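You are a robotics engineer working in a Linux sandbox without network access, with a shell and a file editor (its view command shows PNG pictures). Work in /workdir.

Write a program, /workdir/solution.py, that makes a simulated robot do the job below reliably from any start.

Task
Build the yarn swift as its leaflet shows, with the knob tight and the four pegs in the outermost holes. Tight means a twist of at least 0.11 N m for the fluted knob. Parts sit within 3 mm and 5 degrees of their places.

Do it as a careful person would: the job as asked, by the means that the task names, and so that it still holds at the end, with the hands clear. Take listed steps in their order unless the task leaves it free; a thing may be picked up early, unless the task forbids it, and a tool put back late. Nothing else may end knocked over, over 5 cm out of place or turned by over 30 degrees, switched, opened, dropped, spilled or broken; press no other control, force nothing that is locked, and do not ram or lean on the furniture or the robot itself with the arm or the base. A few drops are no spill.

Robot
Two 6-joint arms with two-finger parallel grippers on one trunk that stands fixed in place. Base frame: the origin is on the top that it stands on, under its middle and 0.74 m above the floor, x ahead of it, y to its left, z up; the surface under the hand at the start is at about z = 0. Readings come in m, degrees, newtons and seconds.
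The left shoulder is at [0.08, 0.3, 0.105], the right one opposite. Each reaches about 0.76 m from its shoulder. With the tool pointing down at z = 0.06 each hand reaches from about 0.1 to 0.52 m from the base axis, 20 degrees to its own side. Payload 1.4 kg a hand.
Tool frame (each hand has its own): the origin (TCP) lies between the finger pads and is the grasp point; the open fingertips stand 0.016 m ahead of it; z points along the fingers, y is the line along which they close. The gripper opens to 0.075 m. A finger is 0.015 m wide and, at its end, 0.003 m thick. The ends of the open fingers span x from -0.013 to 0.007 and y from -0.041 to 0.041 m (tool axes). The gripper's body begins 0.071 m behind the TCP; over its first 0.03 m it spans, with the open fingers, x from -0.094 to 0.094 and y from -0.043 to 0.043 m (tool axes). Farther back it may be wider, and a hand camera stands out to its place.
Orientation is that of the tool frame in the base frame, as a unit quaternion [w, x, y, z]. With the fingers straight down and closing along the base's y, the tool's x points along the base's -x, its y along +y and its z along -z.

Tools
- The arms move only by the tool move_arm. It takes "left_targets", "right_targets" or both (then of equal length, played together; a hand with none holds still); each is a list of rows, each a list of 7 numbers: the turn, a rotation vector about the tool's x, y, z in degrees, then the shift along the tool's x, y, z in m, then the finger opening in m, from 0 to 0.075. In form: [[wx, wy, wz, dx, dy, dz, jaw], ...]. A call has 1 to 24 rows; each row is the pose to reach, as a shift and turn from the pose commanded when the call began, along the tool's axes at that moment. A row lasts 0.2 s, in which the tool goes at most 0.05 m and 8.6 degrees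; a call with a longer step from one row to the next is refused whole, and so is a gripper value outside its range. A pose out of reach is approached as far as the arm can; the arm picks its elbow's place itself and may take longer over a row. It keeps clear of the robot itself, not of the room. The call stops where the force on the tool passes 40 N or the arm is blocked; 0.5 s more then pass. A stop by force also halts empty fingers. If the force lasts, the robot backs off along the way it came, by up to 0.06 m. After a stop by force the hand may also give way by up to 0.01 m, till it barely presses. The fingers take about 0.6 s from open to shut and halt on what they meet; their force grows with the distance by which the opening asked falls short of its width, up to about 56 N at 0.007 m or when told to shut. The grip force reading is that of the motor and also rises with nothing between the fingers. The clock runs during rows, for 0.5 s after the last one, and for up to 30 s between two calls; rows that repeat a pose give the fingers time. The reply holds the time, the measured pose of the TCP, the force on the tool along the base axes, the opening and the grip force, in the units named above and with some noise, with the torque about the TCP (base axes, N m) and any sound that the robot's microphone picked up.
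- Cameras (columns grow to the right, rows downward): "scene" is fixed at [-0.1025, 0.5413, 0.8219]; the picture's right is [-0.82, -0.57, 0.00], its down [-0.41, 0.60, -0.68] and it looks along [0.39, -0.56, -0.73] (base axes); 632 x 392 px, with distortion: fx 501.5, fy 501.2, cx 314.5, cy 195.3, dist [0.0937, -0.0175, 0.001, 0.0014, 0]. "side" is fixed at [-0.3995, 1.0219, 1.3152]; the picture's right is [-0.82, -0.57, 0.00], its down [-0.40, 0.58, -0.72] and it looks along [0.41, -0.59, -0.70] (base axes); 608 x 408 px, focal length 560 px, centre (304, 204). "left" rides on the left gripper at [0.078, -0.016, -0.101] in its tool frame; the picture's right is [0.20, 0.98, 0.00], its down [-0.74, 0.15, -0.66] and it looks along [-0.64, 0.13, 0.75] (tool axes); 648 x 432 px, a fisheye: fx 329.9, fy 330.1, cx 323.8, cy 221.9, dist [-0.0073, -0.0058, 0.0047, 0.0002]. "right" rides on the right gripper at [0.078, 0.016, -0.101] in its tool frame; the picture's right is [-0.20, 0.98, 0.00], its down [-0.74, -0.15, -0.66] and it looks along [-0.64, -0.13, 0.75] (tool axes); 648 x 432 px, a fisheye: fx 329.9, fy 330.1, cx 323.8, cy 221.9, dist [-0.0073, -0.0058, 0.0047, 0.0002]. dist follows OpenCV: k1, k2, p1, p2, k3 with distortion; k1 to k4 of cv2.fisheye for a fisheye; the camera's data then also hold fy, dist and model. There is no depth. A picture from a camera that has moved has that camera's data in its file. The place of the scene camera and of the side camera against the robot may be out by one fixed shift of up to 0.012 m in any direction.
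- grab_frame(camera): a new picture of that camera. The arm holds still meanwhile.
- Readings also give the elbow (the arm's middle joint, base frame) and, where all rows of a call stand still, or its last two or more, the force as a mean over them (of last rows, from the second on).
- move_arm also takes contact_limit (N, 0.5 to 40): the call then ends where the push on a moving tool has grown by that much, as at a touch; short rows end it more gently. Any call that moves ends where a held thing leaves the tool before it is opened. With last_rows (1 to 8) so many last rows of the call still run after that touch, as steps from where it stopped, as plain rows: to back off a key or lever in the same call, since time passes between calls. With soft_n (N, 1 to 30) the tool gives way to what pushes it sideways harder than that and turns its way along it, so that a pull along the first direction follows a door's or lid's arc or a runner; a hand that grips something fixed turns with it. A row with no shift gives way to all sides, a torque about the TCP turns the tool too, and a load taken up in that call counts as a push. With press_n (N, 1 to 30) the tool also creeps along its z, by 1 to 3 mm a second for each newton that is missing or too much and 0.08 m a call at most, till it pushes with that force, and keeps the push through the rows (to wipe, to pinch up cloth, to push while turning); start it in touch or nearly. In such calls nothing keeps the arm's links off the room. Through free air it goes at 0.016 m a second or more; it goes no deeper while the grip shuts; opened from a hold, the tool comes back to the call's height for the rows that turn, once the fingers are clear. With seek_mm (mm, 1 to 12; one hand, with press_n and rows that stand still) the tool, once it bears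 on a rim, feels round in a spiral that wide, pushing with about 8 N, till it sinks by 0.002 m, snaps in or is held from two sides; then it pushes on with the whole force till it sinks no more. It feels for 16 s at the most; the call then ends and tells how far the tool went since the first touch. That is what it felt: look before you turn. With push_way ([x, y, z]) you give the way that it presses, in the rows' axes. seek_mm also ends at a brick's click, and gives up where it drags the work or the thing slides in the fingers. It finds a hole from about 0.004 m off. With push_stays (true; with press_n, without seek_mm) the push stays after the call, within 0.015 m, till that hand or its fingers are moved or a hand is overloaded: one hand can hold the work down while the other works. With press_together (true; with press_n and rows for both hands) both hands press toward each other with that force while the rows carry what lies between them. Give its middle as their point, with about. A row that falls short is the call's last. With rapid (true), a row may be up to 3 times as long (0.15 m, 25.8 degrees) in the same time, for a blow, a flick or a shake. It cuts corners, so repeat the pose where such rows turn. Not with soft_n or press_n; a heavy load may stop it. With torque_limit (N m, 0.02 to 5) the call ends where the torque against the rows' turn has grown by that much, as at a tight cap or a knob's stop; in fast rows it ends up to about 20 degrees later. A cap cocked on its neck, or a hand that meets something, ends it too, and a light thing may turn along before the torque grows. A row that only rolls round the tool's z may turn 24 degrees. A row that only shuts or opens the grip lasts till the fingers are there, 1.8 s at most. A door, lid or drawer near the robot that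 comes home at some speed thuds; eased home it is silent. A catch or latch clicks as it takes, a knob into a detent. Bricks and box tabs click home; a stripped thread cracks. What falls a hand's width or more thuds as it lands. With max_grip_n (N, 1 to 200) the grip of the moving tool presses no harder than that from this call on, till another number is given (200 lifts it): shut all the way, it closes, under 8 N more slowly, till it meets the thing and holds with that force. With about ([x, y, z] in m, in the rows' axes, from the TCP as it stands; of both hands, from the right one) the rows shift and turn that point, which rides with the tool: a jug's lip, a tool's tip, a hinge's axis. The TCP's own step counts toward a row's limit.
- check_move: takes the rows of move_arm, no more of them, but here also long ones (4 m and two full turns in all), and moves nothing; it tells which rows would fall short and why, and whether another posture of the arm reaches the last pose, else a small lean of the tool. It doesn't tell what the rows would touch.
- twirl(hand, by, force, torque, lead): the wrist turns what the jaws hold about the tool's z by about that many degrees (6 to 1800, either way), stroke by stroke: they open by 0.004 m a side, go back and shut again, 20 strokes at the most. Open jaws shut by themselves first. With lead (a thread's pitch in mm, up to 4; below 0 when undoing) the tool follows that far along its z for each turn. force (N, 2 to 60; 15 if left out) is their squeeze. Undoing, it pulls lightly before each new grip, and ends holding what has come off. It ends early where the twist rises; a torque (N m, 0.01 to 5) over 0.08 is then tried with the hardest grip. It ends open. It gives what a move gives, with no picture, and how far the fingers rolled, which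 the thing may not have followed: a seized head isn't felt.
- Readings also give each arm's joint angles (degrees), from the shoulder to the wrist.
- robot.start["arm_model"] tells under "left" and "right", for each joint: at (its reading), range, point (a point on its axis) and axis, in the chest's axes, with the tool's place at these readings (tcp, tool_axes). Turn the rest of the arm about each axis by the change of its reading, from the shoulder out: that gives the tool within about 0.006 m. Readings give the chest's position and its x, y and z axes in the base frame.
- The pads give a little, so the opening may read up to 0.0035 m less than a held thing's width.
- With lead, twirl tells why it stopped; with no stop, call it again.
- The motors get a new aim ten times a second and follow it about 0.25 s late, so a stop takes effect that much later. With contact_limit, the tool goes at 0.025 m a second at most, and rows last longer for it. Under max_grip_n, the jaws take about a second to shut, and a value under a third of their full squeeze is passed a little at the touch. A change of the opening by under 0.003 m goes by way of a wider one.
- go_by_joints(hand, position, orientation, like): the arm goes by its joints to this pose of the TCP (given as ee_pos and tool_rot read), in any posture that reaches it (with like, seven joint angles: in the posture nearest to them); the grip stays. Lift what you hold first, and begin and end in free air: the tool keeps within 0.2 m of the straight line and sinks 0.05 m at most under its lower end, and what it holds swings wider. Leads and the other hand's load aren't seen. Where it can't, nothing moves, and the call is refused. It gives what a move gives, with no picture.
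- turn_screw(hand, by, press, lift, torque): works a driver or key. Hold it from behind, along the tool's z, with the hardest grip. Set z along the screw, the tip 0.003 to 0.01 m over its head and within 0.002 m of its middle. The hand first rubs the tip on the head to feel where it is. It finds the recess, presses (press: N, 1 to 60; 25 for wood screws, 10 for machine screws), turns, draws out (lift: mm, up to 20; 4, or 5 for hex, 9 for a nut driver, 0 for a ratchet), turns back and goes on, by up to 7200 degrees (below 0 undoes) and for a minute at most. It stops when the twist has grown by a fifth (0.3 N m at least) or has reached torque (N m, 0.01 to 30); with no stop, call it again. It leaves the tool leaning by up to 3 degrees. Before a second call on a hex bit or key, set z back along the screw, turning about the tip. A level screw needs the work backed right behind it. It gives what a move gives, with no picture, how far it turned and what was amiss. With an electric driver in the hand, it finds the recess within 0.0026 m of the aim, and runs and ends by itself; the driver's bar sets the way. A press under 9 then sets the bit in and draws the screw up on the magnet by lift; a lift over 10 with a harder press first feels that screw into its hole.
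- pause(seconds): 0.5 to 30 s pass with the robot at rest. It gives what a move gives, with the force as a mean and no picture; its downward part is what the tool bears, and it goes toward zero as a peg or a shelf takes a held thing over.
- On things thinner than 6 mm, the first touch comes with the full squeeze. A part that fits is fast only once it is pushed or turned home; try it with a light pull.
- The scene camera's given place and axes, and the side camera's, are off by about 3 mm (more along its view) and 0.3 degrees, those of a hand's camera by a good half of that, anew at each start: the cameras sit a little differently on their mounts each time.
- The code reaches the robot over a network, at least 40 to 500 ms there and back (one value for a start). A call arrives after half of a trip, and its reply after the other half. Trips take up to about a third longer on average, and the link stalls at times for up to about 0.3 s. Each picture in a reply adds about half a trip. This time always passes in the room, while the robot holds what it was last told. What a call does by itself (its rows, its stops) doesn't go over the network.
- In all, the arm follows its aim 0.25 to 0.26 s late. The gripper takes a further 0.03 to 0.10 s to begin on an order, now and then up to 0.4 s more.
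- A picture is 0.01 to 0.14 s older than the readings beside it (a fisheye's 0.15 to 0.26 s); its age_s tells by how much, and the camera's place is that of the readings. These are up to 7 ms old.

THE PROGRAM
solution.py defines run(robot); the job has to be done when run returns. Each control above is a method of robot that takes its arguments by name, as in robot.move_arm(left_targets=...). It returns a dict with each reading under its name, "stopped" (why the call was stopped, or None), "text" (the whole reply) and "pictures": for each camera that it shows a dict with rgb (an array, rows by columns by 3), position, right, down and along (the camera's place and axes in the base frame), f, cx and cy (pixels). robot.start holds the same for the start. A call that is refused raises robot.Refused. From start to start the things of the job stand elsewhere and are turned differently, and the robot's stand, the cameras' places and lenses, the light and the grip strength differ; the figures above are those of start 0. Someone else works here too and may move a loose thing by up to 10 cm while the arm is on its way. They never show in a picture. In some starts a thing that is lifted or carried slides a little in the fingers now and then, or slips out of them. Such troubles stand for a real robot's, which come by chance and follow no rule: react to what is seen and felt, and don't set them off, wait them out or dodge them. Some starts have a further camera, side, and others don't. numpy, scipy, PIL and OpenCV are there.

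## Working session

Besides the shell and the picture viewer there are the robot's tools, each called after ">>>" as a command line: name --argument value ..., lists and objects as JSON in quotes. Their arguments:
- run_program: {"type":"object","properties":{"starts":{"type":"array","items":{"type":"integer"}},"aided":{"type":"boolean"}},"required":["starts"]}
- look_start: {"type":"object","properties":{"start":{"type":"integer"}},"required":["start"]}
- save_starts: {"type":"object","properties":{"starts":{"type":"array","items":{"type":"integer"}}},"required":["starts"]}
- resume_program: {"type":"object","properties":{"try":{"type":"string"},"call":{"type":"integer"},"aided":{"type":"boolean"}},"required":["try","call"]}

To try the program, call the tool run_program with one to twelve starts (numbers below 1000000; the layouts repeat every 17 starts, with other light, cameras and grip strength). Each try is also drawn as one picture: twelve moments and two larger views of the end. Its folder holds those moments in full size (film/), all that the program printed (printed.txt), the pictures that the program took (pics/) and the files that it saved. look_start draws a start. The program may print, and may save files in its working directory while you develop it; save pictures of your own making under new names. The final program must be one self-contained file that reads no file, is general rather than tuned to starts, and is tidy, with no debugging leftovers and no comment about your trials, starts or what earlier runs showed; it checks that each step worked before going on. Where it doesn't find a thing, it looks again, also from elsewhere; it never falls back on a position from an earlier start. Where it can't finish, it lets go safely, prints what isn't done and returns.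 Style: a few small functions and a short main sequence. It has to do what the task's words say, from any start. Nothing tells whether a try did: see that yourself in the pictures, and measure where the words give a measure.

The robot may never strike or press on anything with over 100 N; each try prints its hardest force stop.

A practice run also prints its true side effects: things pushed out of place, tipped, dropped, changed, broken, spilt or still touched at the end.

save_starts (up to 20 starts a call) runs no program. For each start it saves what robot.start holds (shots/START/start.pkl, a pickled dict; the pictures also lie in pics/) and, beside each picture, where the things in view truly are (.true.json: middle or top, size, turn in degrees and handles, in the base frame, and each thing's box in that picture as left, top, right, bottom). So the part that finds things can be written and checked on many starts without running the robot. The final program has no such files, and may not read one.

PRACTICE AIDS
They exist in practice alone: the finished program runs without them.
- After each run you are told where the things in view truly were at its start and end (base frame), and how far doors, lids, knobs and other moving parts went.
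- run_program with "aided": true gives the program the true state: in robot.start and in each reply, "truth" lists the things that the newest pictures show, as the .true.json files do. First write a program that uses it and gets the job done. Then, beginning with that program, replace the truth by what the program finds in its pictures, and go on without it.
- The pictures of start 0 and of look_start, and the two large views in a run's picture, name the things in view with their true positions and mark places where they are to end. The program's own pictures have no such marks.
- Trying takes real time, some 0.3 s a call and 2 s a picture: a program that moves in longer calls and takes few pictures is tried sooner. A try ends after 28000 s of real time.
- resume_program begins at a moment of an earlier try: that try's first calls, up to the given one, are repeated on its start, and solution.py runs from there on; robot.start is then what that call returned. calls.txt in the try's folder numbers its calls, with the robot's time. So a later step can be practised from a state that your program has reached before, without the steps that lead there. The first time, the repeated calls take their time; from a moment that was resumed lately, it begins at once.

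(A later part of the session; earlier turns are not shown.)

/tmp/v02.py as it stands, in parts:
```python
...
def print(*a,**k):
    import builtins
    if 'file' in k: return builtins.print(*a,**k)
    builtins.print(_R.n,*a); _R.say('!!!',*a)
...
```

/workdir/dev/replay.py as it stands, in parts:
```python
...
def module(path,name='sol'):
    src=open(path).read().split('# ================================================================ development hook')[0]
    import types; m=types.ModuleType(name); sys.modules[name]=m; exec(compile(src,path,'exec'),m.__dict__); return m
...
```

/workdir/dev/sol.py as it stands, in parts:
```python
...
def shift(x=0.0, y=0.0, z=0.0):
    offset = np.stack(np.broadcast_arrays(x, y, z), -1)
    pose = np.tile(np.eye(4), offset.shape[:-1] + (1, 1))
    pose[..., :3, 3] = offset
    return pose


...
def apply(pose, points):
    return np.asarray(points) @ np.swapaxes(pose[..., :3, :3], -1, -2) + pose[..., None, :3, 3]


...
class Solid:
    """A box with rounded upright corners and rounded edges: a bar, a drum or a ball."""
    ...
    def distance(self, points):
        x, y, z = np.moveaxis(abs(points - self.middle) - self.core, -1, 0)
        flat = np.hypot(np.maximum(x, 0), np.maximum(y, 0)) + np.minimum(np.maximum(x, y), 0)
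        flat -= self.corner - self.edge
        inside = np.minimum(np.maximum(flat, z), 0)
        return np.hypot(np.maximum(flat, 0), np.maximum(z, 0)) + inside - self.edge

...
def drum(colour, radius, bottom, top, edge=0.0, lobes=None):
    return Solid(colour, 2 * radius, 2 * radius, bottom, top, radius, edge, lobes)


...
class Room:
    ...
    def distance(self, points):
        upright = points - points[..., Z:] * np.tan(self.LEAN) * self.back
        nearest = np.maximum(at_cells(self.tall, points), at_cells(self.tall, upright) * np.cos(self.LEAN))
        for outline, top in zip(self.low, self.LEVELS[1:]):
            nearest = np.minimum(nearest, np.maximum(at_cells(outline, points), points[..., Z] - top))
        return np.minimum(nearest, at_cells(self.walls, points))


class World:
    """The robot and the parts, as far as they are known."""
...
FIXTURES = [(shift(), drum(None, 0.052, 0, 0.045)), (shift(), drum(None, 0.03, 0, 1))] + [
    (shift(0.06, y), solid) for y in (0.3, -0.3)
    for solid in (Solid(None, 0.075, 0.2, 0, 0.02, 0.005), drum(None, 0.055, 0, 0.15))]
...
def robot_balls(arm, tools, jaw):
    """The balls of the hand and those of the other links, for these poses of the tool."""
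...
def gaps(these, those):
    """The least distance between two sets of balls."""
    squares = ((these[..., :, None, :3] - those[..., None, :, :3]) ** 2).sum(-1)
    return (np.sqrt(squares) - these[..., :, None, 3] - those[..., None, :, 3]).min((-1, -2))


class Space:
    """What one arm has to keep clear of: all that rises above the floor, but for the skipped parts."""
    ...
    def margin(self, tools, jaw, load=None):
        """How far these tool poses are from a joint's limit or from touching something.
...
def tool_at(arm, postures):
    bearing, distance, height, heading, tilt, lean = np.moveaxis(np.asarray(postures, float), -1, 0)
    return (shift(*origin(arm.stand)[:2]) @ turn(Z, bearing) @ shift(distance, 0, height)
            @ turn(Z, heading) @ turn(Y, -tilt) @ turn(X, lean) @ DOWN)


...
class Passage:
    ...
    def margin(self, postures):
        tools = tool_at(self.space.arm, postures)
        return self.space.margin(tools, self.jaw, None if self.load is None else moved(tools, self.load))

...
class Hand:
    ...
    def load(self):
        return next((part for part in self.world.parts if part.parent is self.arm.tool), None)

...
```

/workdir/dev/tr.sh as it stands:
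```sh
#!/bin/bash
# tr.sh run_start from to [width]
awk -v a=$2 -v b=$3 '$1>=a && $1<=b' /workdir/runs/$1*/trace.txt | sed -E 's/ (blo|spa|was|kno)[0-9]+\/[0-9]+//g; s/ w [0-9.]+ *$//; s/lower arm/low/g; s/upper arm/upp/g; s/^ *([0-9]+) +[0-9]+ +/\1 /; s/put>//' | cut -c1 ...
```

```bash
cd /workdir/dev; export OMP_NUM_THREADS=1; cat > /tmp/t.py <<'E'
import sys; sys.path.insert(0,'/workdir/dev')
import pickle,numpy as np,cv2,re,collections
from replay import module
np.set_printoptions(precision=1,suppress=True,linewidth=220)
O=pickle.load(open('/workdir/runs/022_start37/steps.pkl','rb'))
for k in range(6):
    P=O[16*k:16*k+16]; E=np.array([o[4]-o[3] for o in P])*1000
    print(k); print(E.T)
st,res=pickle.load(open('/workdir/runs/022_start37/probe.pkl','rb'))
print(collections.Counter(re.sub(r'[\d.]+','#',t)[:150] for p,t in res).most_common(8))
E
python /tmp/t.py
```

```text
0
[[-2.3 -2.3 -2.3 -2.3 -2.3 -2.3 -2.3 -2.3 -2.3 -2.3 -2.3 -2.3 -2.3 -2.3 -2.3 -2.3]
 [ 0.3  0.2  0.2  0.2  0.2  0.1  0.1  0.1  0.1  0.1  0.   0.   0.   0.   0.  -0.1]
 [ 1.3  1.3  1.3  1.3  1.3  1.2  1.2  1.2  1.2  1.2  1.2  1.2  1.2  1.2  1.2  1.2]]
1
[[-1.7 -1.7 -1.7 -1.7 -1.7 -1.7 -1.6 -1.6 -1.6 -1.6 -1.6 -1.6 -1.6 -1.6 -1.6 -1.5]
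 [-0.1 -0.1 -0.2 -0.2 -0.3 -0.3 -0.3 -0.4 -0.4 -0.4 -0.5 -0.5 -0.5 -0.5 -0.6 -0.6]
 [ 2.6  2.6  2.5  2.5  2.5  2.4  2.4  2.4  2.3  2.3  2.3  2.2  2.2  2.2  2.2  2.1]]
2
[[-1.7 -0.5  0.1  0.1  0.4 -0.2 -0.3  0.1  0.3  0.   0.2  0.   0.1  0.8  0.5  0.7]
 [ 0.8  0.7  0.6  0.3 -0.1  0.  -0.2  0.3  0.3  0.5  0.5  0.2 -0.2  0.1  0.2 -0.3]
 [ 1.2  1.3  0.3 -0.2  0.2  0.2  1.1  0.2 -0.   0.3  0.3  1.8  0.7  0.7 -1.1 -0.7]]
3
[[-0.8 -0.8 -0.8 -0.8 -0.8 -0.8 -0.8 -0.8 -0.8 -0.8 -0.8 -0.8 -0.8 -0.8 -0.8 -0.8]
 [ 1.3  1.3  1.3  1.3  1.3  1.3  1.3  1.3  1.3  1.4  1.4  1.4  1.4  1.4  1.4  1.4]
 [ 0.4  0.4  0.4  0.4  0.4  0.3  0.3  0.3  0.3  0.3  0.2  0.2  0.2  0.2  0.2  0.2]]
4
[[-2.9 -2.9 -2.9 -2.9 -2.9 -2.9 -2.9 -2.9 -2.9 -2.9 -2.9 -2.9 -2.9 -2.9 -2.9 -2.9]
 [ 0.   0.   0.  -0.1 -0.1 -0.1 -0.1 -0.1 -0.1 -0.1 -0.1 -0.1 -0.1 -0.1 -0.1 -0.1]
 [-0.2 -0.2 -0.2 -0.3 -0.3 -0.4 -0.4 -0.4 -0.4 -0.5 -0.5 -0.5 -0.5 -0.6 -0.6 -0.6]]
5
[[-1.6  0.3  0.8  0.6  0.3  1.   0.4  0.6  0.6  0.3  0.2 -0.1  0.1 -0.2  0.3  0.2]
 [ 0.2 -0.3 -0.4  0.  -0.1 -0.2 -0.1 -0.2 -0.1  0.1  0.2  0.4  0.   0.3  0.1  0.1]
 [ 0.8 -0.3  0.5  0.8  0.9  1.3  0.3  1.1  0.7  0.   0.3  0.1  0.6  0.2  0.3  0.5]]
[('every row is in reach', 802), ("left hand would fall short: row # (row #: the arm would meet the robot's body; short by # m and # degrees; no clear posture reaches the last pose from", 78), ('left hand would fall short: row # (row #: joint # at its end (# is at the shoulder); short by # m and # degrees; another posture of the arm reaches th', 13), ("left hand would fall short: row #, # (row #: the arm would meet the robot's body; short by # m and # degrees; no clear posture reaches the last pose f", 4), ("left hand would fall short: row # (row #: the arm would meet the robot's body; short by # m and # degrees; another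 posture of the arm reaches the last", 2), ('left hand would fall short: row #, # (row #: joint # at its end (# is at the shoulder); short by # m and # degrees; no clear posture reaches the last ', 1)]
```

```bash
cd /workdir/dev; export OMP_NUM_THREADS=1; cat > /tmp/t.py <<'E'
import sys; sys.path.insert(0,'/workdir/dev')
import pickle,numpy as np,cv2,re
from replay import module
m=module('sol.py'); np.set_printoptions(precision=3,suppress=True,linewidth=220)
st,res=pickle.load(open('/workdir/runs/022_start37/probe.pkl','rb')); W=m.World(st); arm=W.arms[0]
P=np.array([p for p,t in res]); bad=np.array(["robot's body" in t for p,t in res]); short=np.array([float((re.findall(r'short by ([\d.]+)',t) or [0])[-1]) for p,t in res])
T=m.tool_at(arm,P); M=m.Space(W,arm).margin(T,0.06); trunk=np.arange(len(P))%3==2
for name,s in (('base',~trunk),('trunk',trunk)):
    print(name,s.sum(),bad[s].sum(),[(lo,int((s&(M>=lo/1000)&(M<lo/1000+0.005)).sum()),int((s&bad&(M>=lo/1000)&(M<lo/1000+0.005)).sum())) for lo in range(-10,30,5)])
hand,links=m.robot_balls(arm,T,0.06)
for i in np.flatnonzero(bad&(M>-0.002)):
    g=[(solid.distance(m.apply(m.inv(pose),hand[i,:,:3]))-hand[i,:,3]) for pose,solid in m.FIXTURES[:4]]
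    print(P[i],'M %.0f short %.0f'%(1000*M[i],1000*short[i]),[(int(1000*x.min()),int(x.argmin())) for x in g],'cam-link %.0f'%(1000*m.gaps(hand[i,-1:],links[i,:3])),'hand-link %.0f'%(1000*m.gaps(hand[i,:-1],links[i,:3])))
E
python /tmp/t.py
```

```text
base 600 75 [(-10, 37, 21), (-5, 59, 19), (0, 110, 9), (5, 112, 11), (10, 94, 4), (15, 94, 2), (20, 54, 3), (25, 26, 0)]
trunk 300 9 [(-10, 15, 1), (-5, 27, 2), (0, 49, 2), (5, 49, 1), (10, 43, 0), (15, 47, 1), (20, 45, 0), (25, 17, 0)]
[-44.035   0.126   0.024 -82.658  14.872   0.883] M 9 short 5 [(147, 19), (154, 19), (17, 8), (10, 12)] cam-link 100 hand-link 63
[-77.853   0.144   0.057 104.617 -14.411  -0.287] M 25 short 4 [(108, 7), (74, 23), (25, 0), (24, 5)] cam-link 118 hand-link 68
[32.388  0.123  0.051 82.925 26.526 -2.71 ] M 4 short 8 [(274, 23), (290, 23), (36, 0), (3, 5)] cam-link 131 hand-link 57
[-78.397   0.146   0.038  81.951  29.933  -2.795] M 9 short 18 [(69, 23), (82, 23), (9, 0), (27, 5)] cam-link 150 hand-link 70
[-76.944   0.104   0.046  64.775 -12.115  -0.96 ] M 9 short 39 [(118, 10), (134, 12), (10, 0), (9, 3)] cam-link 46 hand-link 43
[-61.924   0.094   0.093 -57.602 -19.771  -2.803] M 6 short 5 [(107, 19), (70, 21), (60, 7), (6, 7)] cam-link 7 hand-link 38
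[-11.381   0.125   0.037 -67.703  31.131   2.77 ] M 2 short 9 [(230, 11), (240, 18), (46, 9), (2, 12)] cam-link 96 hand-link 54
[-59.196   0.125   0.067 -59.697  12.638  -2.284] M 18 short 7 [(140, 18), (118, 18), (33, 7), (17, 12)] cam-link 50 hand-link 62
[10.027  0.123  0.03  41.893 30.031  0.953] M 7 short 4 [(171, 23), (190, 23), (34, 23), (6, 22)] cam-link 88 hand-link 53
[-74.969   0.137   0.058 -60.945   2.789   0.325] M 21 short 11 [(88, 19), (65, 19), (24, 7), (21, 23)] cam-link 46 hand-link 72
[-47.816   0.101   0.075  50.819  -1.325   0.521] M 11 short 3 [(175, 9), (152, 23), (48, 0), (10, 5)] cam-link 38 hand-link 40
[-90.009   0.152   0.034  68.668  -7.53    0.853] M 18 short 16 [(56, 10), (70, 12), (17, 0), (51, 5)] cam-link 94 hand-link 86
[-83.277   0.235   0.02   -9.386   6.473   0.331] M 1 short 5 [(1, 11), (6, 13), (73, 23), (61, 23)] cam-link 74 hand-link 114
[-74.722   0.128   0.071 -96.409  -9.505   0.81 ] M 12 short 13 [(94, 4), (89, 19), (35, 7), (11, 12)] cam-link 73 hand-link 53
[-77.908   0.157   0.132  -7.918  30.559   1.901] M 0 short 6 [(121, 7), (83, 18), (113, 7), (0, 23)] cam-link 6 hand-link 55
[ 13.08    0.091   0.043  60.885 -18.948  -1.984] M 2 short 10 [(261, 23), (257, 23), (18, 0), (2, 1)] cam-link 26 hand-link 29
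[-61.842   0.123   0.044 -66.537  12.242   2.199] M 8 short 17 [(120, 19), (113, 19), (7, 7), (9, 12)] cam-link 60 hand-link 69
[-1.5    0.131  0.039 57.196 27.132 -0.545] M 12 short 4 [(162, 23), (178, 23), (57, 23), (12, 5)] cam-link 106 hand-link 63
[27.401  0.107  0.062 69.946 -2.807  2.441] M 6 short 7 [(280, 23), (277, 23), (37, 0), (6, 5)] cam-link 69 hand-link 50
[ -9.777   0.099   0.101 -59.63    9.908  -0.831] M -2 short 6 [(230, 11), (217, 18), (72, 7), (-1, 10)] cam-link 30 hand-link 37
[  1.497   0.118   0.041 -70.379  27.525  -0.227] M -1 short 12 [(249, 11), (261, 18), (46, 8), (0, 12)] cam-link 92 hand-link 57
[-26.064   0.101   0.076 -55.622   7.798  -1.573] M -1 short 9 [(193, 18), (182, 18), (47, 7), (0, 12)] cam-link 21 hand-link 45
[ 23.057   0.109   0.051 -64.3    12.578  -0.906] M -1 short 17 [(270, 13), (283, 13), (43, 7), (-1, 12)] cam-link 50 hand-link 55
[-56.772   0.122   0.055 -48.112 -11.647   0.303] M 2 short 7 [(90, 18), (89, 21), (19, 7), (2, 23)] cam-link 8 hand-link 50
[-89.11    0.193   0.055 -21.889  27.824   1.843] M -2 short 25 [(60, 7), (37, 18), (59, 23), (-1, 23)] cam-link 53 hand-link 82
[-76.305   0.139   0.058  97.271  -8.186  -1.54 ] M 21 short 9 [(112, 7), (76, 23), (23, 0), (21, 5)] cam-link 114 hand-link 66
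[-76.428   0.137   0.047 -87.904   2.34   -0.579] M 12 short 12 [(81, 4), (74, 19), (12, 7), (23, 12)] cam-link 89 hand-link 73
[-33.129   0.121   0.037 -67.243  11.016   0.573] M 9 short 7 [(162, 18), (167, 18), (26, 8), (9, 12)] cam-link 62 hand-link 67
[-51.016   0.116   0.025  93.403 -17.98   -1.022] M 2 short 6 [(153, 23), (144, 23), (6, 0), (2, 5)] cam-link 78 hand-link 61
[-42.505   0.123   0.066  80.461  11.382  -2.722] M 6 short 4 [(129, 23), (110, 23), (44, 0), (5, 5)] cam-link 106 hand-link 56
[-72.707   0.156   0.023 -99.839  22.763   0.155] M 9 short 27 [(81, 4), (88, 19), (9, 8), (38, 13)] cam-link 151 hand-link 80
[37.515  0.114  0.03  70.023 17.288 -0.465] M -2 short 19 [(263, 23), (279, 23), (14, 1), (-1, 5)] cam-link 105 hand-link 57
[-65.961   0.092   0.069  25.003 -19.713   1.086] M -1 short 16 [(128, 11), (136, 13), (34, 7), (16, 23)] cam-link -1 hand-link 28
[-70.881   0.129   0.045  71.791  -2.778  -1.966] M 9 short 10 [(117, 10), (108, 23), (9, 0), (21, 5)] cam-link 82 hand-link 69
[ -7.145   0.092   0.098 -60.409  -6.686   2.046] M -2 short 10 [(213, 18), (204, 18), (66, 7), (-1, 10)] cam-link 9 hand-link 35
[-75.281   0.132   0.074  79.56   19.507  -0.343] M 15 short 8 [(110, 23), (90, 23), (39, 0), (15, 5)] cam-link 121 hand-link 58
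[-75.412   0.198   0.034 -13.749  27.319  -2.596] M 0 short 27 [(63, 11), (65, 18), (40, 23), (0, 23)] cam-link 64 hand-link 88
[-72.19    0.085   0.125  50.762  -4.221  -0.487] M 1 short 13 [(161, 7), (146, 12), (89, 0), (1, 2)] cam-link 40 hand-link 34
[-69.822   0.089   0.072  37.123  -7.977   1.765] M 9 short 15 [(133, 11), (139, 13), (36, 7), (9, 23)] cam-link 11 hand-link 25
[-77.673   0.122   0.074 -51.027  27.952  -0.266] M 5 short 15 [(134, 0), (111, 19), (39, 7), (4, 23)] cam-link 50 hand-link 55
[24.721  0.103  0.095 76.869 -5.633  0.88 ] M -1 short 5 [(297, 23), (278, 23), (65, 0), (0, 5)] cam-link 72 hand-link 34
[ 1.499  0.118  0.028 89.681 22.87  -0.154] M 4 short 8 [(199, 23), (217, 23), (39, 2), (4, 5)] cam-link 141 hand-link 56
```

```bash
cd /workdir/dev; export OMP_NUM_THREADS=1; cat > /tmp/t.py <<'E'
import sys; sys.path.insert(0,'/workdir/dev')
import pickle,numpy as np,cv2,re,itertools
from replay import module
m=module('sol.py'); np.set_printoptions(precision=3,suppress=True,linewidth=220)
st,res=pickle.load(open('/workdir/runs/022_start37/probe.pkl','rb')); W=m.World(st); arm=W.arms[0]
P=np.array([p for p,t in res]); bad=np.array(["robot's body" in t for p,t in res])
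T=m.tool_at(arm,P); M=m.Space(W,arm).margin(T,0.06); hand,links=m.robot_balls(arm,T,0.06)
def d(pose,solid): return (solid.distance(m.apply(m.inv(pose),hand[...,:3]))-hand[...,3]).min(1)
out=[]; ok=~bad&(M>0.003)
A={(l,w,h):d(m.shift(0.06,0.3),m.Solid(None,l,w,0,h,0.005)) for l in (0.075,0.09,0.11,0.13) for w in (0.2,0.22,0.24,0.26) for h in (0.02,0.04,0.06,0.08)}
B={(r,h):d(m.shift(0.06,0.3),m.drum(None,r,0,h)) for r in (0.055,0.06,0.065,0.07,0.075) for h in (0.1,0.15,0.2)}
C={r:d(m.shift(),m.drum(None,r,0,0.045)) for r in (0.052,0.06,0.07)}
for a,b,c in itertools.product(A,B,C):
    g=np.minimum.reduce([A[a],B[b],C[c],M]); out.append((int((bad&(g>0.003)).sum()),int((ok&(g<=0.003)).sum()),a,b,c))
for k in range(4): print(sorted(o for o in out if o[0]==k)[:3])
print(ok.sum())
E
python /tmp/t.py
```

```text
[(0, 32, (0.075, 0.22, 0.06), (0.07, 0.1), 0.052), (0, 35, (0.075, 0.22, 0.06), (0.07, 0.1), 0.06), (0, 36, (0.075, 0.22, 0.06), (0.07, 0.1), 0.07)]
[(1, 16, (0.075, 0.22, 0.06), (0.065, 0.1), 0.052), (1, 19, (0.075, 0.22, 0.06), (0.065, 0.1), 0.06), (1, 20, (0.075, 0.22, 0.06), (0.065, 0.1), 0.07)]
[(2, 11, (0.075, 0.2, 0.06), (0.065, 0.1), 0.052), (2, 14, (0.075, 0.2, 0.06), (0.065, 0.1), 0.06), (2, 14, (0.09, 0.2, 0.06), (0.065, 0.1), 0.052)]
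[(3, 19, (0.13, 0.2, 0.06), (0.055, 0.1), 0.052), (3, 19, (0.13, 0.2, 0.06), (0.055, 0.15), 0.052), (3, 21, (0.11, 0.22, 0.06), (0.06, 0.1), 0.052)]
631
```

```bash
cd /workdir/dev; for s in 37 38 40 49; do echo == $s; grep TWIST ../runs/020_start$s/trace.txt | awk '{printf "%s/%s ",$4,$7}'; echo; done; N=$(grep TWIST ../runs/020_start40/trace.txt | tail -1 | awk '{print $1}'); grep -h "^ *\($((N-4))\|$((N-3))\|$((N-2))\|$((N-1))\|$N\) " ../runs/020_start40/trace.txt | cut -c1-330; grep -i 'knob' ../runs/020_start40/printed.txt | cut -c1-300 | tail -3; grep -n 'does not sit' ../runs/020_start49/trace.txt; N=$(grep 'does not sit' ../runs/020_start49/trace.txt | head -1 | awk '{print $1}'); ./tr.sh 020_start49 $((N-7)) $((N+3)) 260 | sed -E 's/ peg[0-9]+\/[0-9]+//g'
```

```text
== 37
-0.05/83.1 -0.06/83.6 -0.00/83.3 0.03/83.0 0.03/82.6 0.05/82.2 0.08/81.6 0.06/81.2 0.03/80.9 0.10/80.3 0.17/79.8 0.10/79.4 0.01/79.1 0.06/78.6 0.05/78.3 0.11/77.9 0.09/77.5 0.32/77.1 
== 38
0.02/83.0 0.00/81.5 0.08/80.7 0.02/79.9 0.02/79.1 0.04/78.4 0.02/77.7 0.08/77.1 0.06/76.3 0.12/75.7 0.07/75.0 0.21/74.5 0.59/74.2 
== 40
0.13/83.2 0.14/83.3 0.23/83.0 0.16/82.5 0.18/82.1 0.16/81.6 0.21/81.1 0.24/80.7 0.15/80.4 0.17/79.7 0.21/79.4 0.14/79.0 0.21/78.5 0.12/78.1 0.19/77.8 0.16/77.3 0.24/76.9 0.25/76.5 0.62/76.5 
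== 49
0.16/82.9 0.05/81.7 0.11/81.0 0.12/80.3 0.12/79.6 0.08/78.9 0.08/78.3 0.13/77.6 0.07/76.8 0.08/76.2 0.20/75.6 0.13/74.8 0.56/74.7 
388   964 l tighten_knob>turn_knob>turn_knob>settle 3 tcp [371.0 -0.2 99.9] lag [-0.2 0.5 -0.6 0.5 0.3 -0.4] miss [0.0 -0.4 -0.1] w 57.6 tq [-0.02 0.00 -0.05] 
389   965 l tighten_knob>turn_knob>turn_knob>set_jaw 3 tcp [371.1 0.2 99.8] lag [-0.2 0.1 0.1 -0.1 0.3 -0.4] miss [0.0 -0.0 -0.1] w 34.0 tq [-0.02 0.01 -0.01] 
390   968 l tighten_knob>turn_knob>turn_knob 24 tcp [371.2 0.6 99.8] lag [6.1 4.3 -6.9 9.0 -38.9 100.3] miss [3.8 -1.3 -2.2] w 34.0 tq [0.09 -0.01 -0.06] stopped in row 5 (left hand): the torque grew by the amount asked; the commanded pose is now the measured one
391   970 l tighten_knob>turn_knob>turn_knob 5 tcp [371.2 0.3 99.7] lag [-0.0 -0.1 0.5 -0.9 -0.9 3.2] miss [0.3 0.1 -0.2] w 34.0 tq [-0.12 -0.24 0.57] 
392   971 l tighten_knob>turn_knob>turn_knob>set_jaw 3 tcp [371.3 1.2 99.5] lag [-0.0 -0.0 0.2 -0.5 -0.5 0.3] miss [0.3 1.0 -0.5] w 58.0 tq [0.03 0.01 0.09] 
392   971   TWIST 0.62 knob z 76.5
236:220   399 !!! the knob does not sit in its place; trying again
213 l align>settle 4 tcp [180.0 149.4 114.1] lag [0.1 -0.1 -0.2 0.1 -0.0 -0.1] miss [-0.2 0.3 -1.0]
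214 LOOK align foo100/40 upp99/112 low79/40 kno*100/40 guess 0 1.07 inhand [-1.3 0.1 20.6] off [-0.4 0.2 8.1] knob err [-2.5 3.4 -2.4] tilt 0.2/0 foot err [-3.3 3.1 0.5] tilt 0.2/0
215 l lower 4 tcp [181.0 148.8 105.6] lag [0.0 0.1 0.3 -0.2 0.0 -0.3] miss [0.3 -0.4 1.5]
216 LOOK lower foo100/40 upp99/112 low77/40 kno*100/40 guess 0 1.07 inhand [-1.4 0.2 20.8] off [0.6 0.0 -0.6] knob err [-2.6 3.3 -3.1] tilt 0.3/1 foot err [-3.3 3.1 0.5] tilt 0.2/0
217 l put 3 tcp [180.7 149.0 105.6] lag [-0.0 -0.0 -0.1 0.2 0.1 -0.1] miss [0.1 -0.3 -0.6]
218 l set_jaw 3 tcp [180.6 149.1 105.8] lag [0.1 -0.1 -0.0 0.0 0.0 -0.1] miss [-0.0 -0.2 -0.5]
219 l rise 5 tcp [180.2 149.0 136.8] lag [0.1 0.1 -0.3 0.3 -0.1 0.1] miss [-0.1 -0.1 -1.0]
220 LOOK check_seat foo100/40 upp99/74 low99/40 knob err [-3.4 3.2 -3.1] tilt 1.6/0 foot err [-3.4 3.1 0.5] tilt 0.2/0
220 !!! the knob does not sit in its place; trying again
221 l recover>set_jaw 3 tcp [180.5 148.9 136.7] lag [0.1 0.1 -0.3 0.3 -0.1 0.1] miss [-0.1 -0.1 -0.9]
222 l recover>rise 3 tcp [180.4 148.7 147.0] lag [0.0 0.1 -0.3 0.3 0.0 0.0] miss [-0.0 -0.2 -0.9]
222 === PICK knob left [181.4 147.9 81.9] posture [-51.25 0.19 0.10 -24.29 11.14 -1.10]
223 l pick>travel 7 tcp [180.9 148.9 151.8] lag [0.2 0.0 -0.0 -0.0 -0.2 0.2] miss [-0.4 0.0 -0.2]
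```

```bash
cd /workdir/dev; wc -l src/*; cat src/10_geometry.py
```

```text
  223 src/10_geometry.py
  148 src/20_filter.py
  224 src/30_vision.py
  221 src/40_search.py
  412 src/50_plan.py
  176 src/60_motion.py
  278 src/70_job.py
 1682 total
"""Builds the yarn swift: spacer, crossed arms, washer and knob on the bolt, then the four pegs.

One Kalman filter holds the errors of both robot arms and the poses of all parts. It is fed by
fitting the outlines of the parts to the pictures of the hand cameras. Grips and paths are chosen
against that model, and every step is looked at before the next one begins.
Lengths are in metres, angles in degrees, and poses are 4 x 4 matrices.
"""
import cv2
import numpy as np
from numpy.linalg import inv, norm
from scipy.optimize import linear_sum_assignment
from scipy.spatial.transform import Rotation


class Trouble(Exception):
    """A step did not go as planned."""


# ---------------------------------------------------------------- poses and arm kinematics

X, Y, Z = range(3)


def shift(x=0.0, y=0.0, z=0.0):
    offset = np.stack(np.broadcast_arrays(x, y, z), -1)
    pose = np.tile(np.eye(4), offset.shape[:-1] + (1, 1))
    pose[..., :3, 3] = offset
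    return pose


def turn(axis, degrees):
    angle, i, j = np.radians(degrees), (axis + 1) % 3, (axis + 2) % 3
    pose = np.tile(np.eye(4), np.shape(angle) + (1, 1))
    pose[..., i, i] = pose[..., j, j] = np.cos(angle)
    pose[..., j, i], pose[..., i, j] = np.sin(angle), -np.sin(angle)
    return pose


def apply(pose, points):
    return np.asarray(points) @ np.swapaxes(pose[..., :3, :3], -1, -2) + pose[..., None, :3, 3]


def origin(pose):
    return pose[..., :3, 3]


def pose_of(position, axes):
    pose = shift(*position)
    pose[:3, :3] = axes
    return pose


def from_twist(twist):
    return pose_of(twist[:3], Rotation.from_rotvec(twist[3:], degrees=True).as_matrix())


def to_twist(pose):
    return np.r_[origin(pose), Rotation.from_matrix(pose[:3, :3]).as_rotvec(degrees=True)]


def adjoint(pose):
    """Maps a small twist in the axes of a pose to the axes of its parent."""
    axes, matrix = pose[:3, :3], np.zeros((6, 6))
    matrix[:3, :3] = matrix[3:, 3:] = axes
    matrix[:3, 3:] = np.radians(np.cross(origin(pose), axes.T).T)
    return matrix


def angle_of(y, x):
    return np.degrees(np.arctan2(y, x))


def heading_of(pose):
    return angle_of(pose[Y, X], pose[X, X])


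def wrap(degrees):
    return (degrees + 180) % 360 - 180


def ramp(value, zero, one):
    return np.clip((value - zero) / (one - zero), 0, 1)


DOWN = turn(Y, 180)
LINKS = [(np.eye(4), Z), (shift(0.02), Y), (shift(z=0.264) @ turn(Y, -90), Y),
         (shift(0.245, 0, 0.06) @ turn(Y, -90), Y), (shift(z=-0.074), X), (DOWN, Z)]
FLANGE = shift(0.044, 0, 0.1662)
JOINT_LOW = np.array([-148, -88, 28, -88, -88, -118])
JOINT_HIGH = np.array([148, 118, 175, 88, 88, 118])


def link_poses(joints):
    """The poses of the six links and of the tool, seen from the shoulder."""
    poses = [np.eye(4)]
    for k, (link, axis) in enumerate(LINKS):
        poses.append(poses[-1] @ link @ turn(axis, joints[..., k]))
    return poses[1:] + [poses[-1] @ FLANGE]


def joints_for(tool):
    """The joint angles for a tool pose seen from the shoulder; NaN where it is too far."""
    wrist = origin(tool @ inv(FLANGE))
    yaw = angle_of(wrist[..., 1], wrist[..., 0])
    axes = turn(Z, -yaw) @ tool
    pitch = angle_of(-axes[..., 0, 2], -axes[..., 2, 2])
    swing = np.degrees(np.arcsin(np.clip(axes[..., 1, 2], -1, 1)))
    roll = angle_of(axes[..., 1, 0], axes[..., 1, 1])
    out = np.hypot(wrist[..., 0], wrist[..., 1]) - 0.02 + 0.074 * np.sin(np.radians(pitch))
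    up = wrist[..., 2] + 0.074 * np.cos(np.radians(pitch))
    upper, fore = 0.264, np.hypot(0.245, 0.06)
    cosine = (out ** 2 + up ** 2 - upper ** 2 - fore ** 2) / (2 * upper * fore)
    bend = np.arccos(np.where(abs(cosine) <= 1, cosine, np.nan))
    shoulder = angle_of(out, up) - angle_of(fore * np.sin(bend), upper + fore * np.cos(bend))
    elbow = np.degrees(bend) + angle_of(0.06, 0.245)
    return np.stack([yaw, shoulder, elbow, pitch + 180 - shoulder - elbow, swing, roll], -1)


# ---------------------------------------------------------------- shapes of the parts

def ring(radius, count, height=0.0):
    angle = (np.arange(count) + 0.5) * 2 * np.pi / count
    return np.stack([radius * np.cos(angle), radius * np.sin(angle), np.full(count, height)], 1)


def densify(polygon, step=0.001):
    closed = np.vstack([polygon, polygon[:1]])
    along = np.r_[0, np.cumsum(norm(np.diff(closed, axis=0), axis=1))]
    stops = np.arange(0, along[-1], step)
    return np.stack([np.interp(stops, along, closed[:, k]) for k in range(3)], 1)


class Solid:
    """A box with rounded upright corners and rounded edges: a bar, a drum or a ball."""

    def __init__(self, colour, length, width, bottom, top, corner, edge=0.0, lobes=None):
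        self.colour, self.corner, self.edge = colour, corner, edge
        self.middle = np.array([0, 0, (bottom + top) / 2])
        self.half = np.array([length, width, top - bottom]) / 2
        self.core = self.half - [corner, corner, edge]
        level = ring(1, 96)
        plan = np.sign(level) * self.core + (corner - edge) * level
        if lobes is not None:
            centres = ring(corner - lobes, 6)
            plan = centres[np.argmax(level @ centres.T, 1)] + (lobes - edge) * level
        rise = np.radians(np.r_[-90:0:15, -1, 1, 15:91:15])[:, None, None]
        height = (np.sign(rise) * self.core[Z] + edge * np.sin(rise)) * [0, 0, 1]
        self.vertices = (self.middle + plan + edge * np.cos(rise) * level + height).reshape(-1, 3)

    def distance(self, points):
        x, y, z = np.moveaxis(abs(points - self.middle) - self.core, -1, 0)
        flat = np.hypot(np.maximum(x, 0), np.maximum(y, 0)) + np.minimum(np.maximum(x, y), 0)
        flat -= self.corner - self.edge
        inside = np.minimum(np.maximum(flat, z), 0)
        return np.hypot(np.maximum(flat, 0), np.maximum(z, 0)) + inside - self.edge

    def depth(self, eye, rays):
        """How far the rays go till they meet this solid; infinite where they miss it."""
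        along = rays @ (self.middle - eye)
        near = np.flatnonzero(norm(eye + along[:, None] * rays - self.middle, axis=1) < norm(self.half))
        depth, gone = np.full(len(rays), np.inf), np.maximum(along[near] - norm(self.half), 0)
        for _ in range(12 if len(near) else 0):
            gap = self.distance(eye + gone[:, None] * rays[near])
            gone = gone + gap
            depth[near] = np.where(gap < 0.001, gone, np.inf)
        return depth

    def outline(self, eye):
        ahead = self.middle + np.clip(eye - self.middle, -self.half, self.half) - eye
        right = np.cross(ahead, [0.48, 0.6, 0.64])
        seen = (self.vertices - eye) @ np.array([right, np.cross(ahead, right) / norm(ahead), ahead]).T
        hull = cv2.convexHull(np.float32(1000 * seen[:, :2] / seen[:, 2:]), returnPoints=False)
        return densify(self.vertices[hull[:, 0]])


class Hole:
    """The rim of a hole in a top face or, with a depth, what can be seen through the hole."""

    def __init__(self, colour, radius, x, height, depth=0.0):
        self.colour, self.radius, self.depth = colour, radius, depth
        self.middle, self.rim = np.array([x, 0, height]), ring(radius, 64)

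    def outline(self, eye):
        eye = eye - self.middle
        wall_seen = self.rim @ eye < self.radius ** 2
        points = self.rim - np.outer(wall_seen, [0, 0, self.depth])
        other_end = np.where(wall_seen, 0, -self.depth)
        passing = eye + (points - eye) * ((other_end - eye[Z]) / (points[:, Z] - eye[Z]))[:, None]
        return self.middle + points[norm(passing[:, :2], axis=1) < 1.001 * self.radius]


def drum(colour, radius, bottom, top, edge=0.0, lobes=None):
    return Solid(colour, 2 * radius, 2 * radius, bottom, top, radius, edge, lobes)


def turned(colour, *profile):
    """A convex piece from the lathe, given by pairs of radius and height in mm."""
    radii, heights = np.array(profile).T / 1000
    solid = drum(colour, radii.max(), heights.min(), heights.max(), np.ptp(radii))
    solid.vertices = np.vstack([ring(radius, 96, height) for radius, height in zip(radii, heights)])
    return solid


def bar_shapes(floor_of_middle_hole):
    holes = [Hole("light wood", 0.0052, x, 0.02) for x in BAR_HOLES]
    return [Solid("light wood", 0.44, 0.0337, 0, 0.02, 0.008, 0.0015),
            Hole("light wood", 0.0052, 0, floor_of_middle_hole)] + holes


BAR_HOLES = (0.2, -0.2, 0.16, -0.16, 0.12, -0.12)
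BLOCK_HOLES = (-0.0675, -0.0225, 0.0225, 0.0675)
BOLT_TOP = 0.09
SHAPES = {
    "foot": [drum("dark wood", 0.08, 0, 0.026, 0.008), drum(None, 0.005, 0.026, BOLT_TOP)],
    "lower arm": bar_shapes(0.01),
    "upper arm": bar_shapes(0.02),
    "block": [Solid("light wood", 0.19, 0.05, 0, 0.024, 0.004, 0.002)],
    "spacer": [drum("black", 0.0238, 0, 0.022, 0.0005)],
    "washer": [drum("white", 0.0186, 0, 0.008, 0.001), Hole("white", 0.0055, 0, 0.0075, 0.007)],
    "knob": [drum("red", 0.018, 0.007, 0.026, 0.002, lobes=0.004), drum("red", 0.0097, 0, 0.007)],
    "peg": [turned("dark wood", (7.95, 15), (6.8, 107)), turned("dark wood", (4.2, 0), (4.85, 1.5), (4.85, 15)),
            turned("dark wood", (6.8, 107), (10.4, 113.3), (10.4, 118.3), (6.1, 125))],
}
```

```bash
cd /workdir/dev; cat src/20_filter.py
```

```text
# ---------------------------------------------------------------- what is known about the poses

def spread(x=0.0, y=0.0, z=0.0, rx=0.0, ry=0.0, rz=0.0):
    """Standard deviations of a pose along and about its own axes, given in mm and degrees."""
    return np.array([x / 1000, y / 1000, z / 1000, rx, ry, rz])


class Belief:
    """An error-state Kalman filter over a tree of frames."""

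    SIZE = 6 * 32

    def __init__(self):
        self.frames, self.covariance = [], np.zeros((self.SIZE, self.SIZE))

    def save(self):
        return self.covariance.copy(), [(frame.parent, frame.offset) for frame in self.frames]

    def restore(self, saved, correction=None):
        self.covariance = saved[0].copy()
        for frame, (parent, offset) in zip(self.frames, saved[1]):
            frame.parent, frame.offset = parent, offset
            if correction is not None and correction[frame.rows].any():
                frame.offset = offset @ from_twist(correction[frame.rows])

    def posterior(self, information):
        covariance = np.linalg.solve(np.eye(self.SIZE) + self.covariance @ information, self.covariance)
        return (covariance + covariance.T) / 2

    def observe(self, frame, reference, pose, deviation):
        """Takes in that the frame has this pose in the reference; a deviation of 0 leaves it open."""
        weight = np.where(deviation > 0, 1 / np.maximum(deviation, 1e-9) ** 2, 0)
        rows = inv(adjoint(frame.pose)) @ (frame.jacobian() - reference.jacobian())
        miss = to_twist(inv(frame.pose) @ reference.pose @ pose)
        self.covariance = self.posterior(rows.T * weight @ rows)
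        self.restore(self.save(), self.covariance @ (rows.T * weight @ miss))


class Frame:
    """A pose in the tree: that of its parent, then a given step, then an uncertain offset."""

    def __init__(self, belief, parent, given=np.eye(4), deviation=spread()):
        self.belief, self.given = belief, given
        self.rows = slice(6 * len(belief.frames), 6 * len(belief.frames) + 6)
        belief.frames.append(self)
        self.reset(parent, np.eye(4), deviation)

    @property
    def pose(self):
        step = self.given @ self.offset
        return self.parent.pose @ step if self.parent else step

    def jacobian(self):
        matrix = self.parent.jacobian() if self.parent else np.zeros((6, Belief.SIZE))
        matrix[:, self.rows] = adjoint(self.pose)
        return matrix

    def rides_on(self, other):
        return self is other or (self.parent is not None and self.parent.rides_on(other))

    def reset(self, parent, offset, deviation):
        self.parent, self.offset = parent, offset
        self.loosen(deviation, keep=0.0)

    def loosen(self, deviation, keep=1.0):
        covariance = self.belief.covariance
        covariance[self.rows] *= keep
        covariance[:, self.rows] *= keep
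        covariance[self.rows, self.rows] += np.diag(deviation ** 2)

    def jostle(self, deviation):
        """Like loosen, but along and about the axes of the parent."""
        change = inv(adjoint(self.offset)) * deviation
        self.belief.covariance[self.rows, self.rows] += change @ change.T

    def attach(self, parent):
        """Changes the parent and keeps the pose and all that is known about it."""
        change = np.eye(Belief.SIZE)
        change[self.rows] = inv(adjoint(self.pose)) @ (self.jacobian() - parent.jacobian())
        self.belief.covariance = change @ self.belief.covariance @ change.T
        self.offset, self.parent = inv(parent.pose) @ self.pose, parent


class Part(Frame):
    """A part of the kit. It has no parent as long as its place is not known."""

    def __init__(self, belief, kind):
        super().__init__(belief, None)
        self.become(kind)

    def become(self, kind):
        self.kind, self.shapes = kind, SHAPES[kind]
        self.solids = [shape for shape in self.shapes if isinstance(shape, Solid)]


class Arm:
    """The model of one robot arm, with the errors of its base, its joints and its camera."""

    PLAY = spread(0.7, 0.7, 0.7, 0.2, 0.2, 0.2)

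    def __init__(self, table, name, start):
        belief, self.name, self.side = table.belief, name, 1 if name == "left" else -1
        self.stand = shift(0.06, 0.3 * self.side, 0.105)
        self.park = np.array([0, 0.17, 0.2, 0, 30, 0])
        self.base = link = Frame(belief, table, self.stand, spread(13, 6, 7, 0.5, 1, 0.4))
        self.links = []
        for (_, axis), error in zip(LINKS, (0.5, 0.7, 0.8, 3, 2, 2.5)):
            link = Frame(belief, link, deviation=error * np.eye(6)[3 + axis])
            self.links.append(link)
        self.tool = Frame(belief, link, FLANGE, self.PLAY)
        tool = self.read_tool(start)
        self.mount = inv(tool) @ camera_pose(start["pictures"][name])
        self.camera = Frame(belief, self.tool, self.mount, spread(1.5, 1.5, 1.5, 0.25, 0.25, 0.25))
        self.joints = joints_for(inv(self.stand) @ tool)
        self.note(tool)
        belief.observe(self.tool, table, tool, spread(4, 4, 4))

    def read_tool(self, reply):
        w, x, y, z = reply[self.name + "_tool_rot"]
        return pose_of(reply[self.name + "_ee_pos"], Rotation.from_quat([x, y, z, w]).as_matrix())

    def note(self, read_tool):
        self.latest = read_tool
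        self.take(read_tool)

    def take(self, read_tool):
        """Follows a reading. The farther the arm has gone, the less is known of its play."""
        joints = joints_for(inv(self.stand) @ read_tool)
        keep = 0.99 * np.exp(-norm(joints - self.joints) / 25)
        self.joints = joints
        for frame, (link, axis), angle in zip(self.links, LINKS, joints):
            frame.given = link @ turn(axis, angle)
        self.tool.offset = from_twist(keep * to_twist(self.tool.offset))
        self.tool.loosen(np.sqrt(1 - keep ** 2) * self.PLAY, keep)

    def errors(self):
        return np.array([to_twist(frame.offset)[3 + axis] for frame, (_, axis) in zip(self.links, LINKS)])

    def readings_at(self, tools):
        """What the joints read when the tool truly has these poses."""
        return joints_for(inv(self.base.pose) @ tools @ inv(self.tool.offset)) - self.errors()


def camera_pose(picture):
    axes = np.array([picture["right"], picture["down"], picture["along"]]).T
    return pose_of(picture["position"], Rotation.from_matrix(axes).as_matrix())
```

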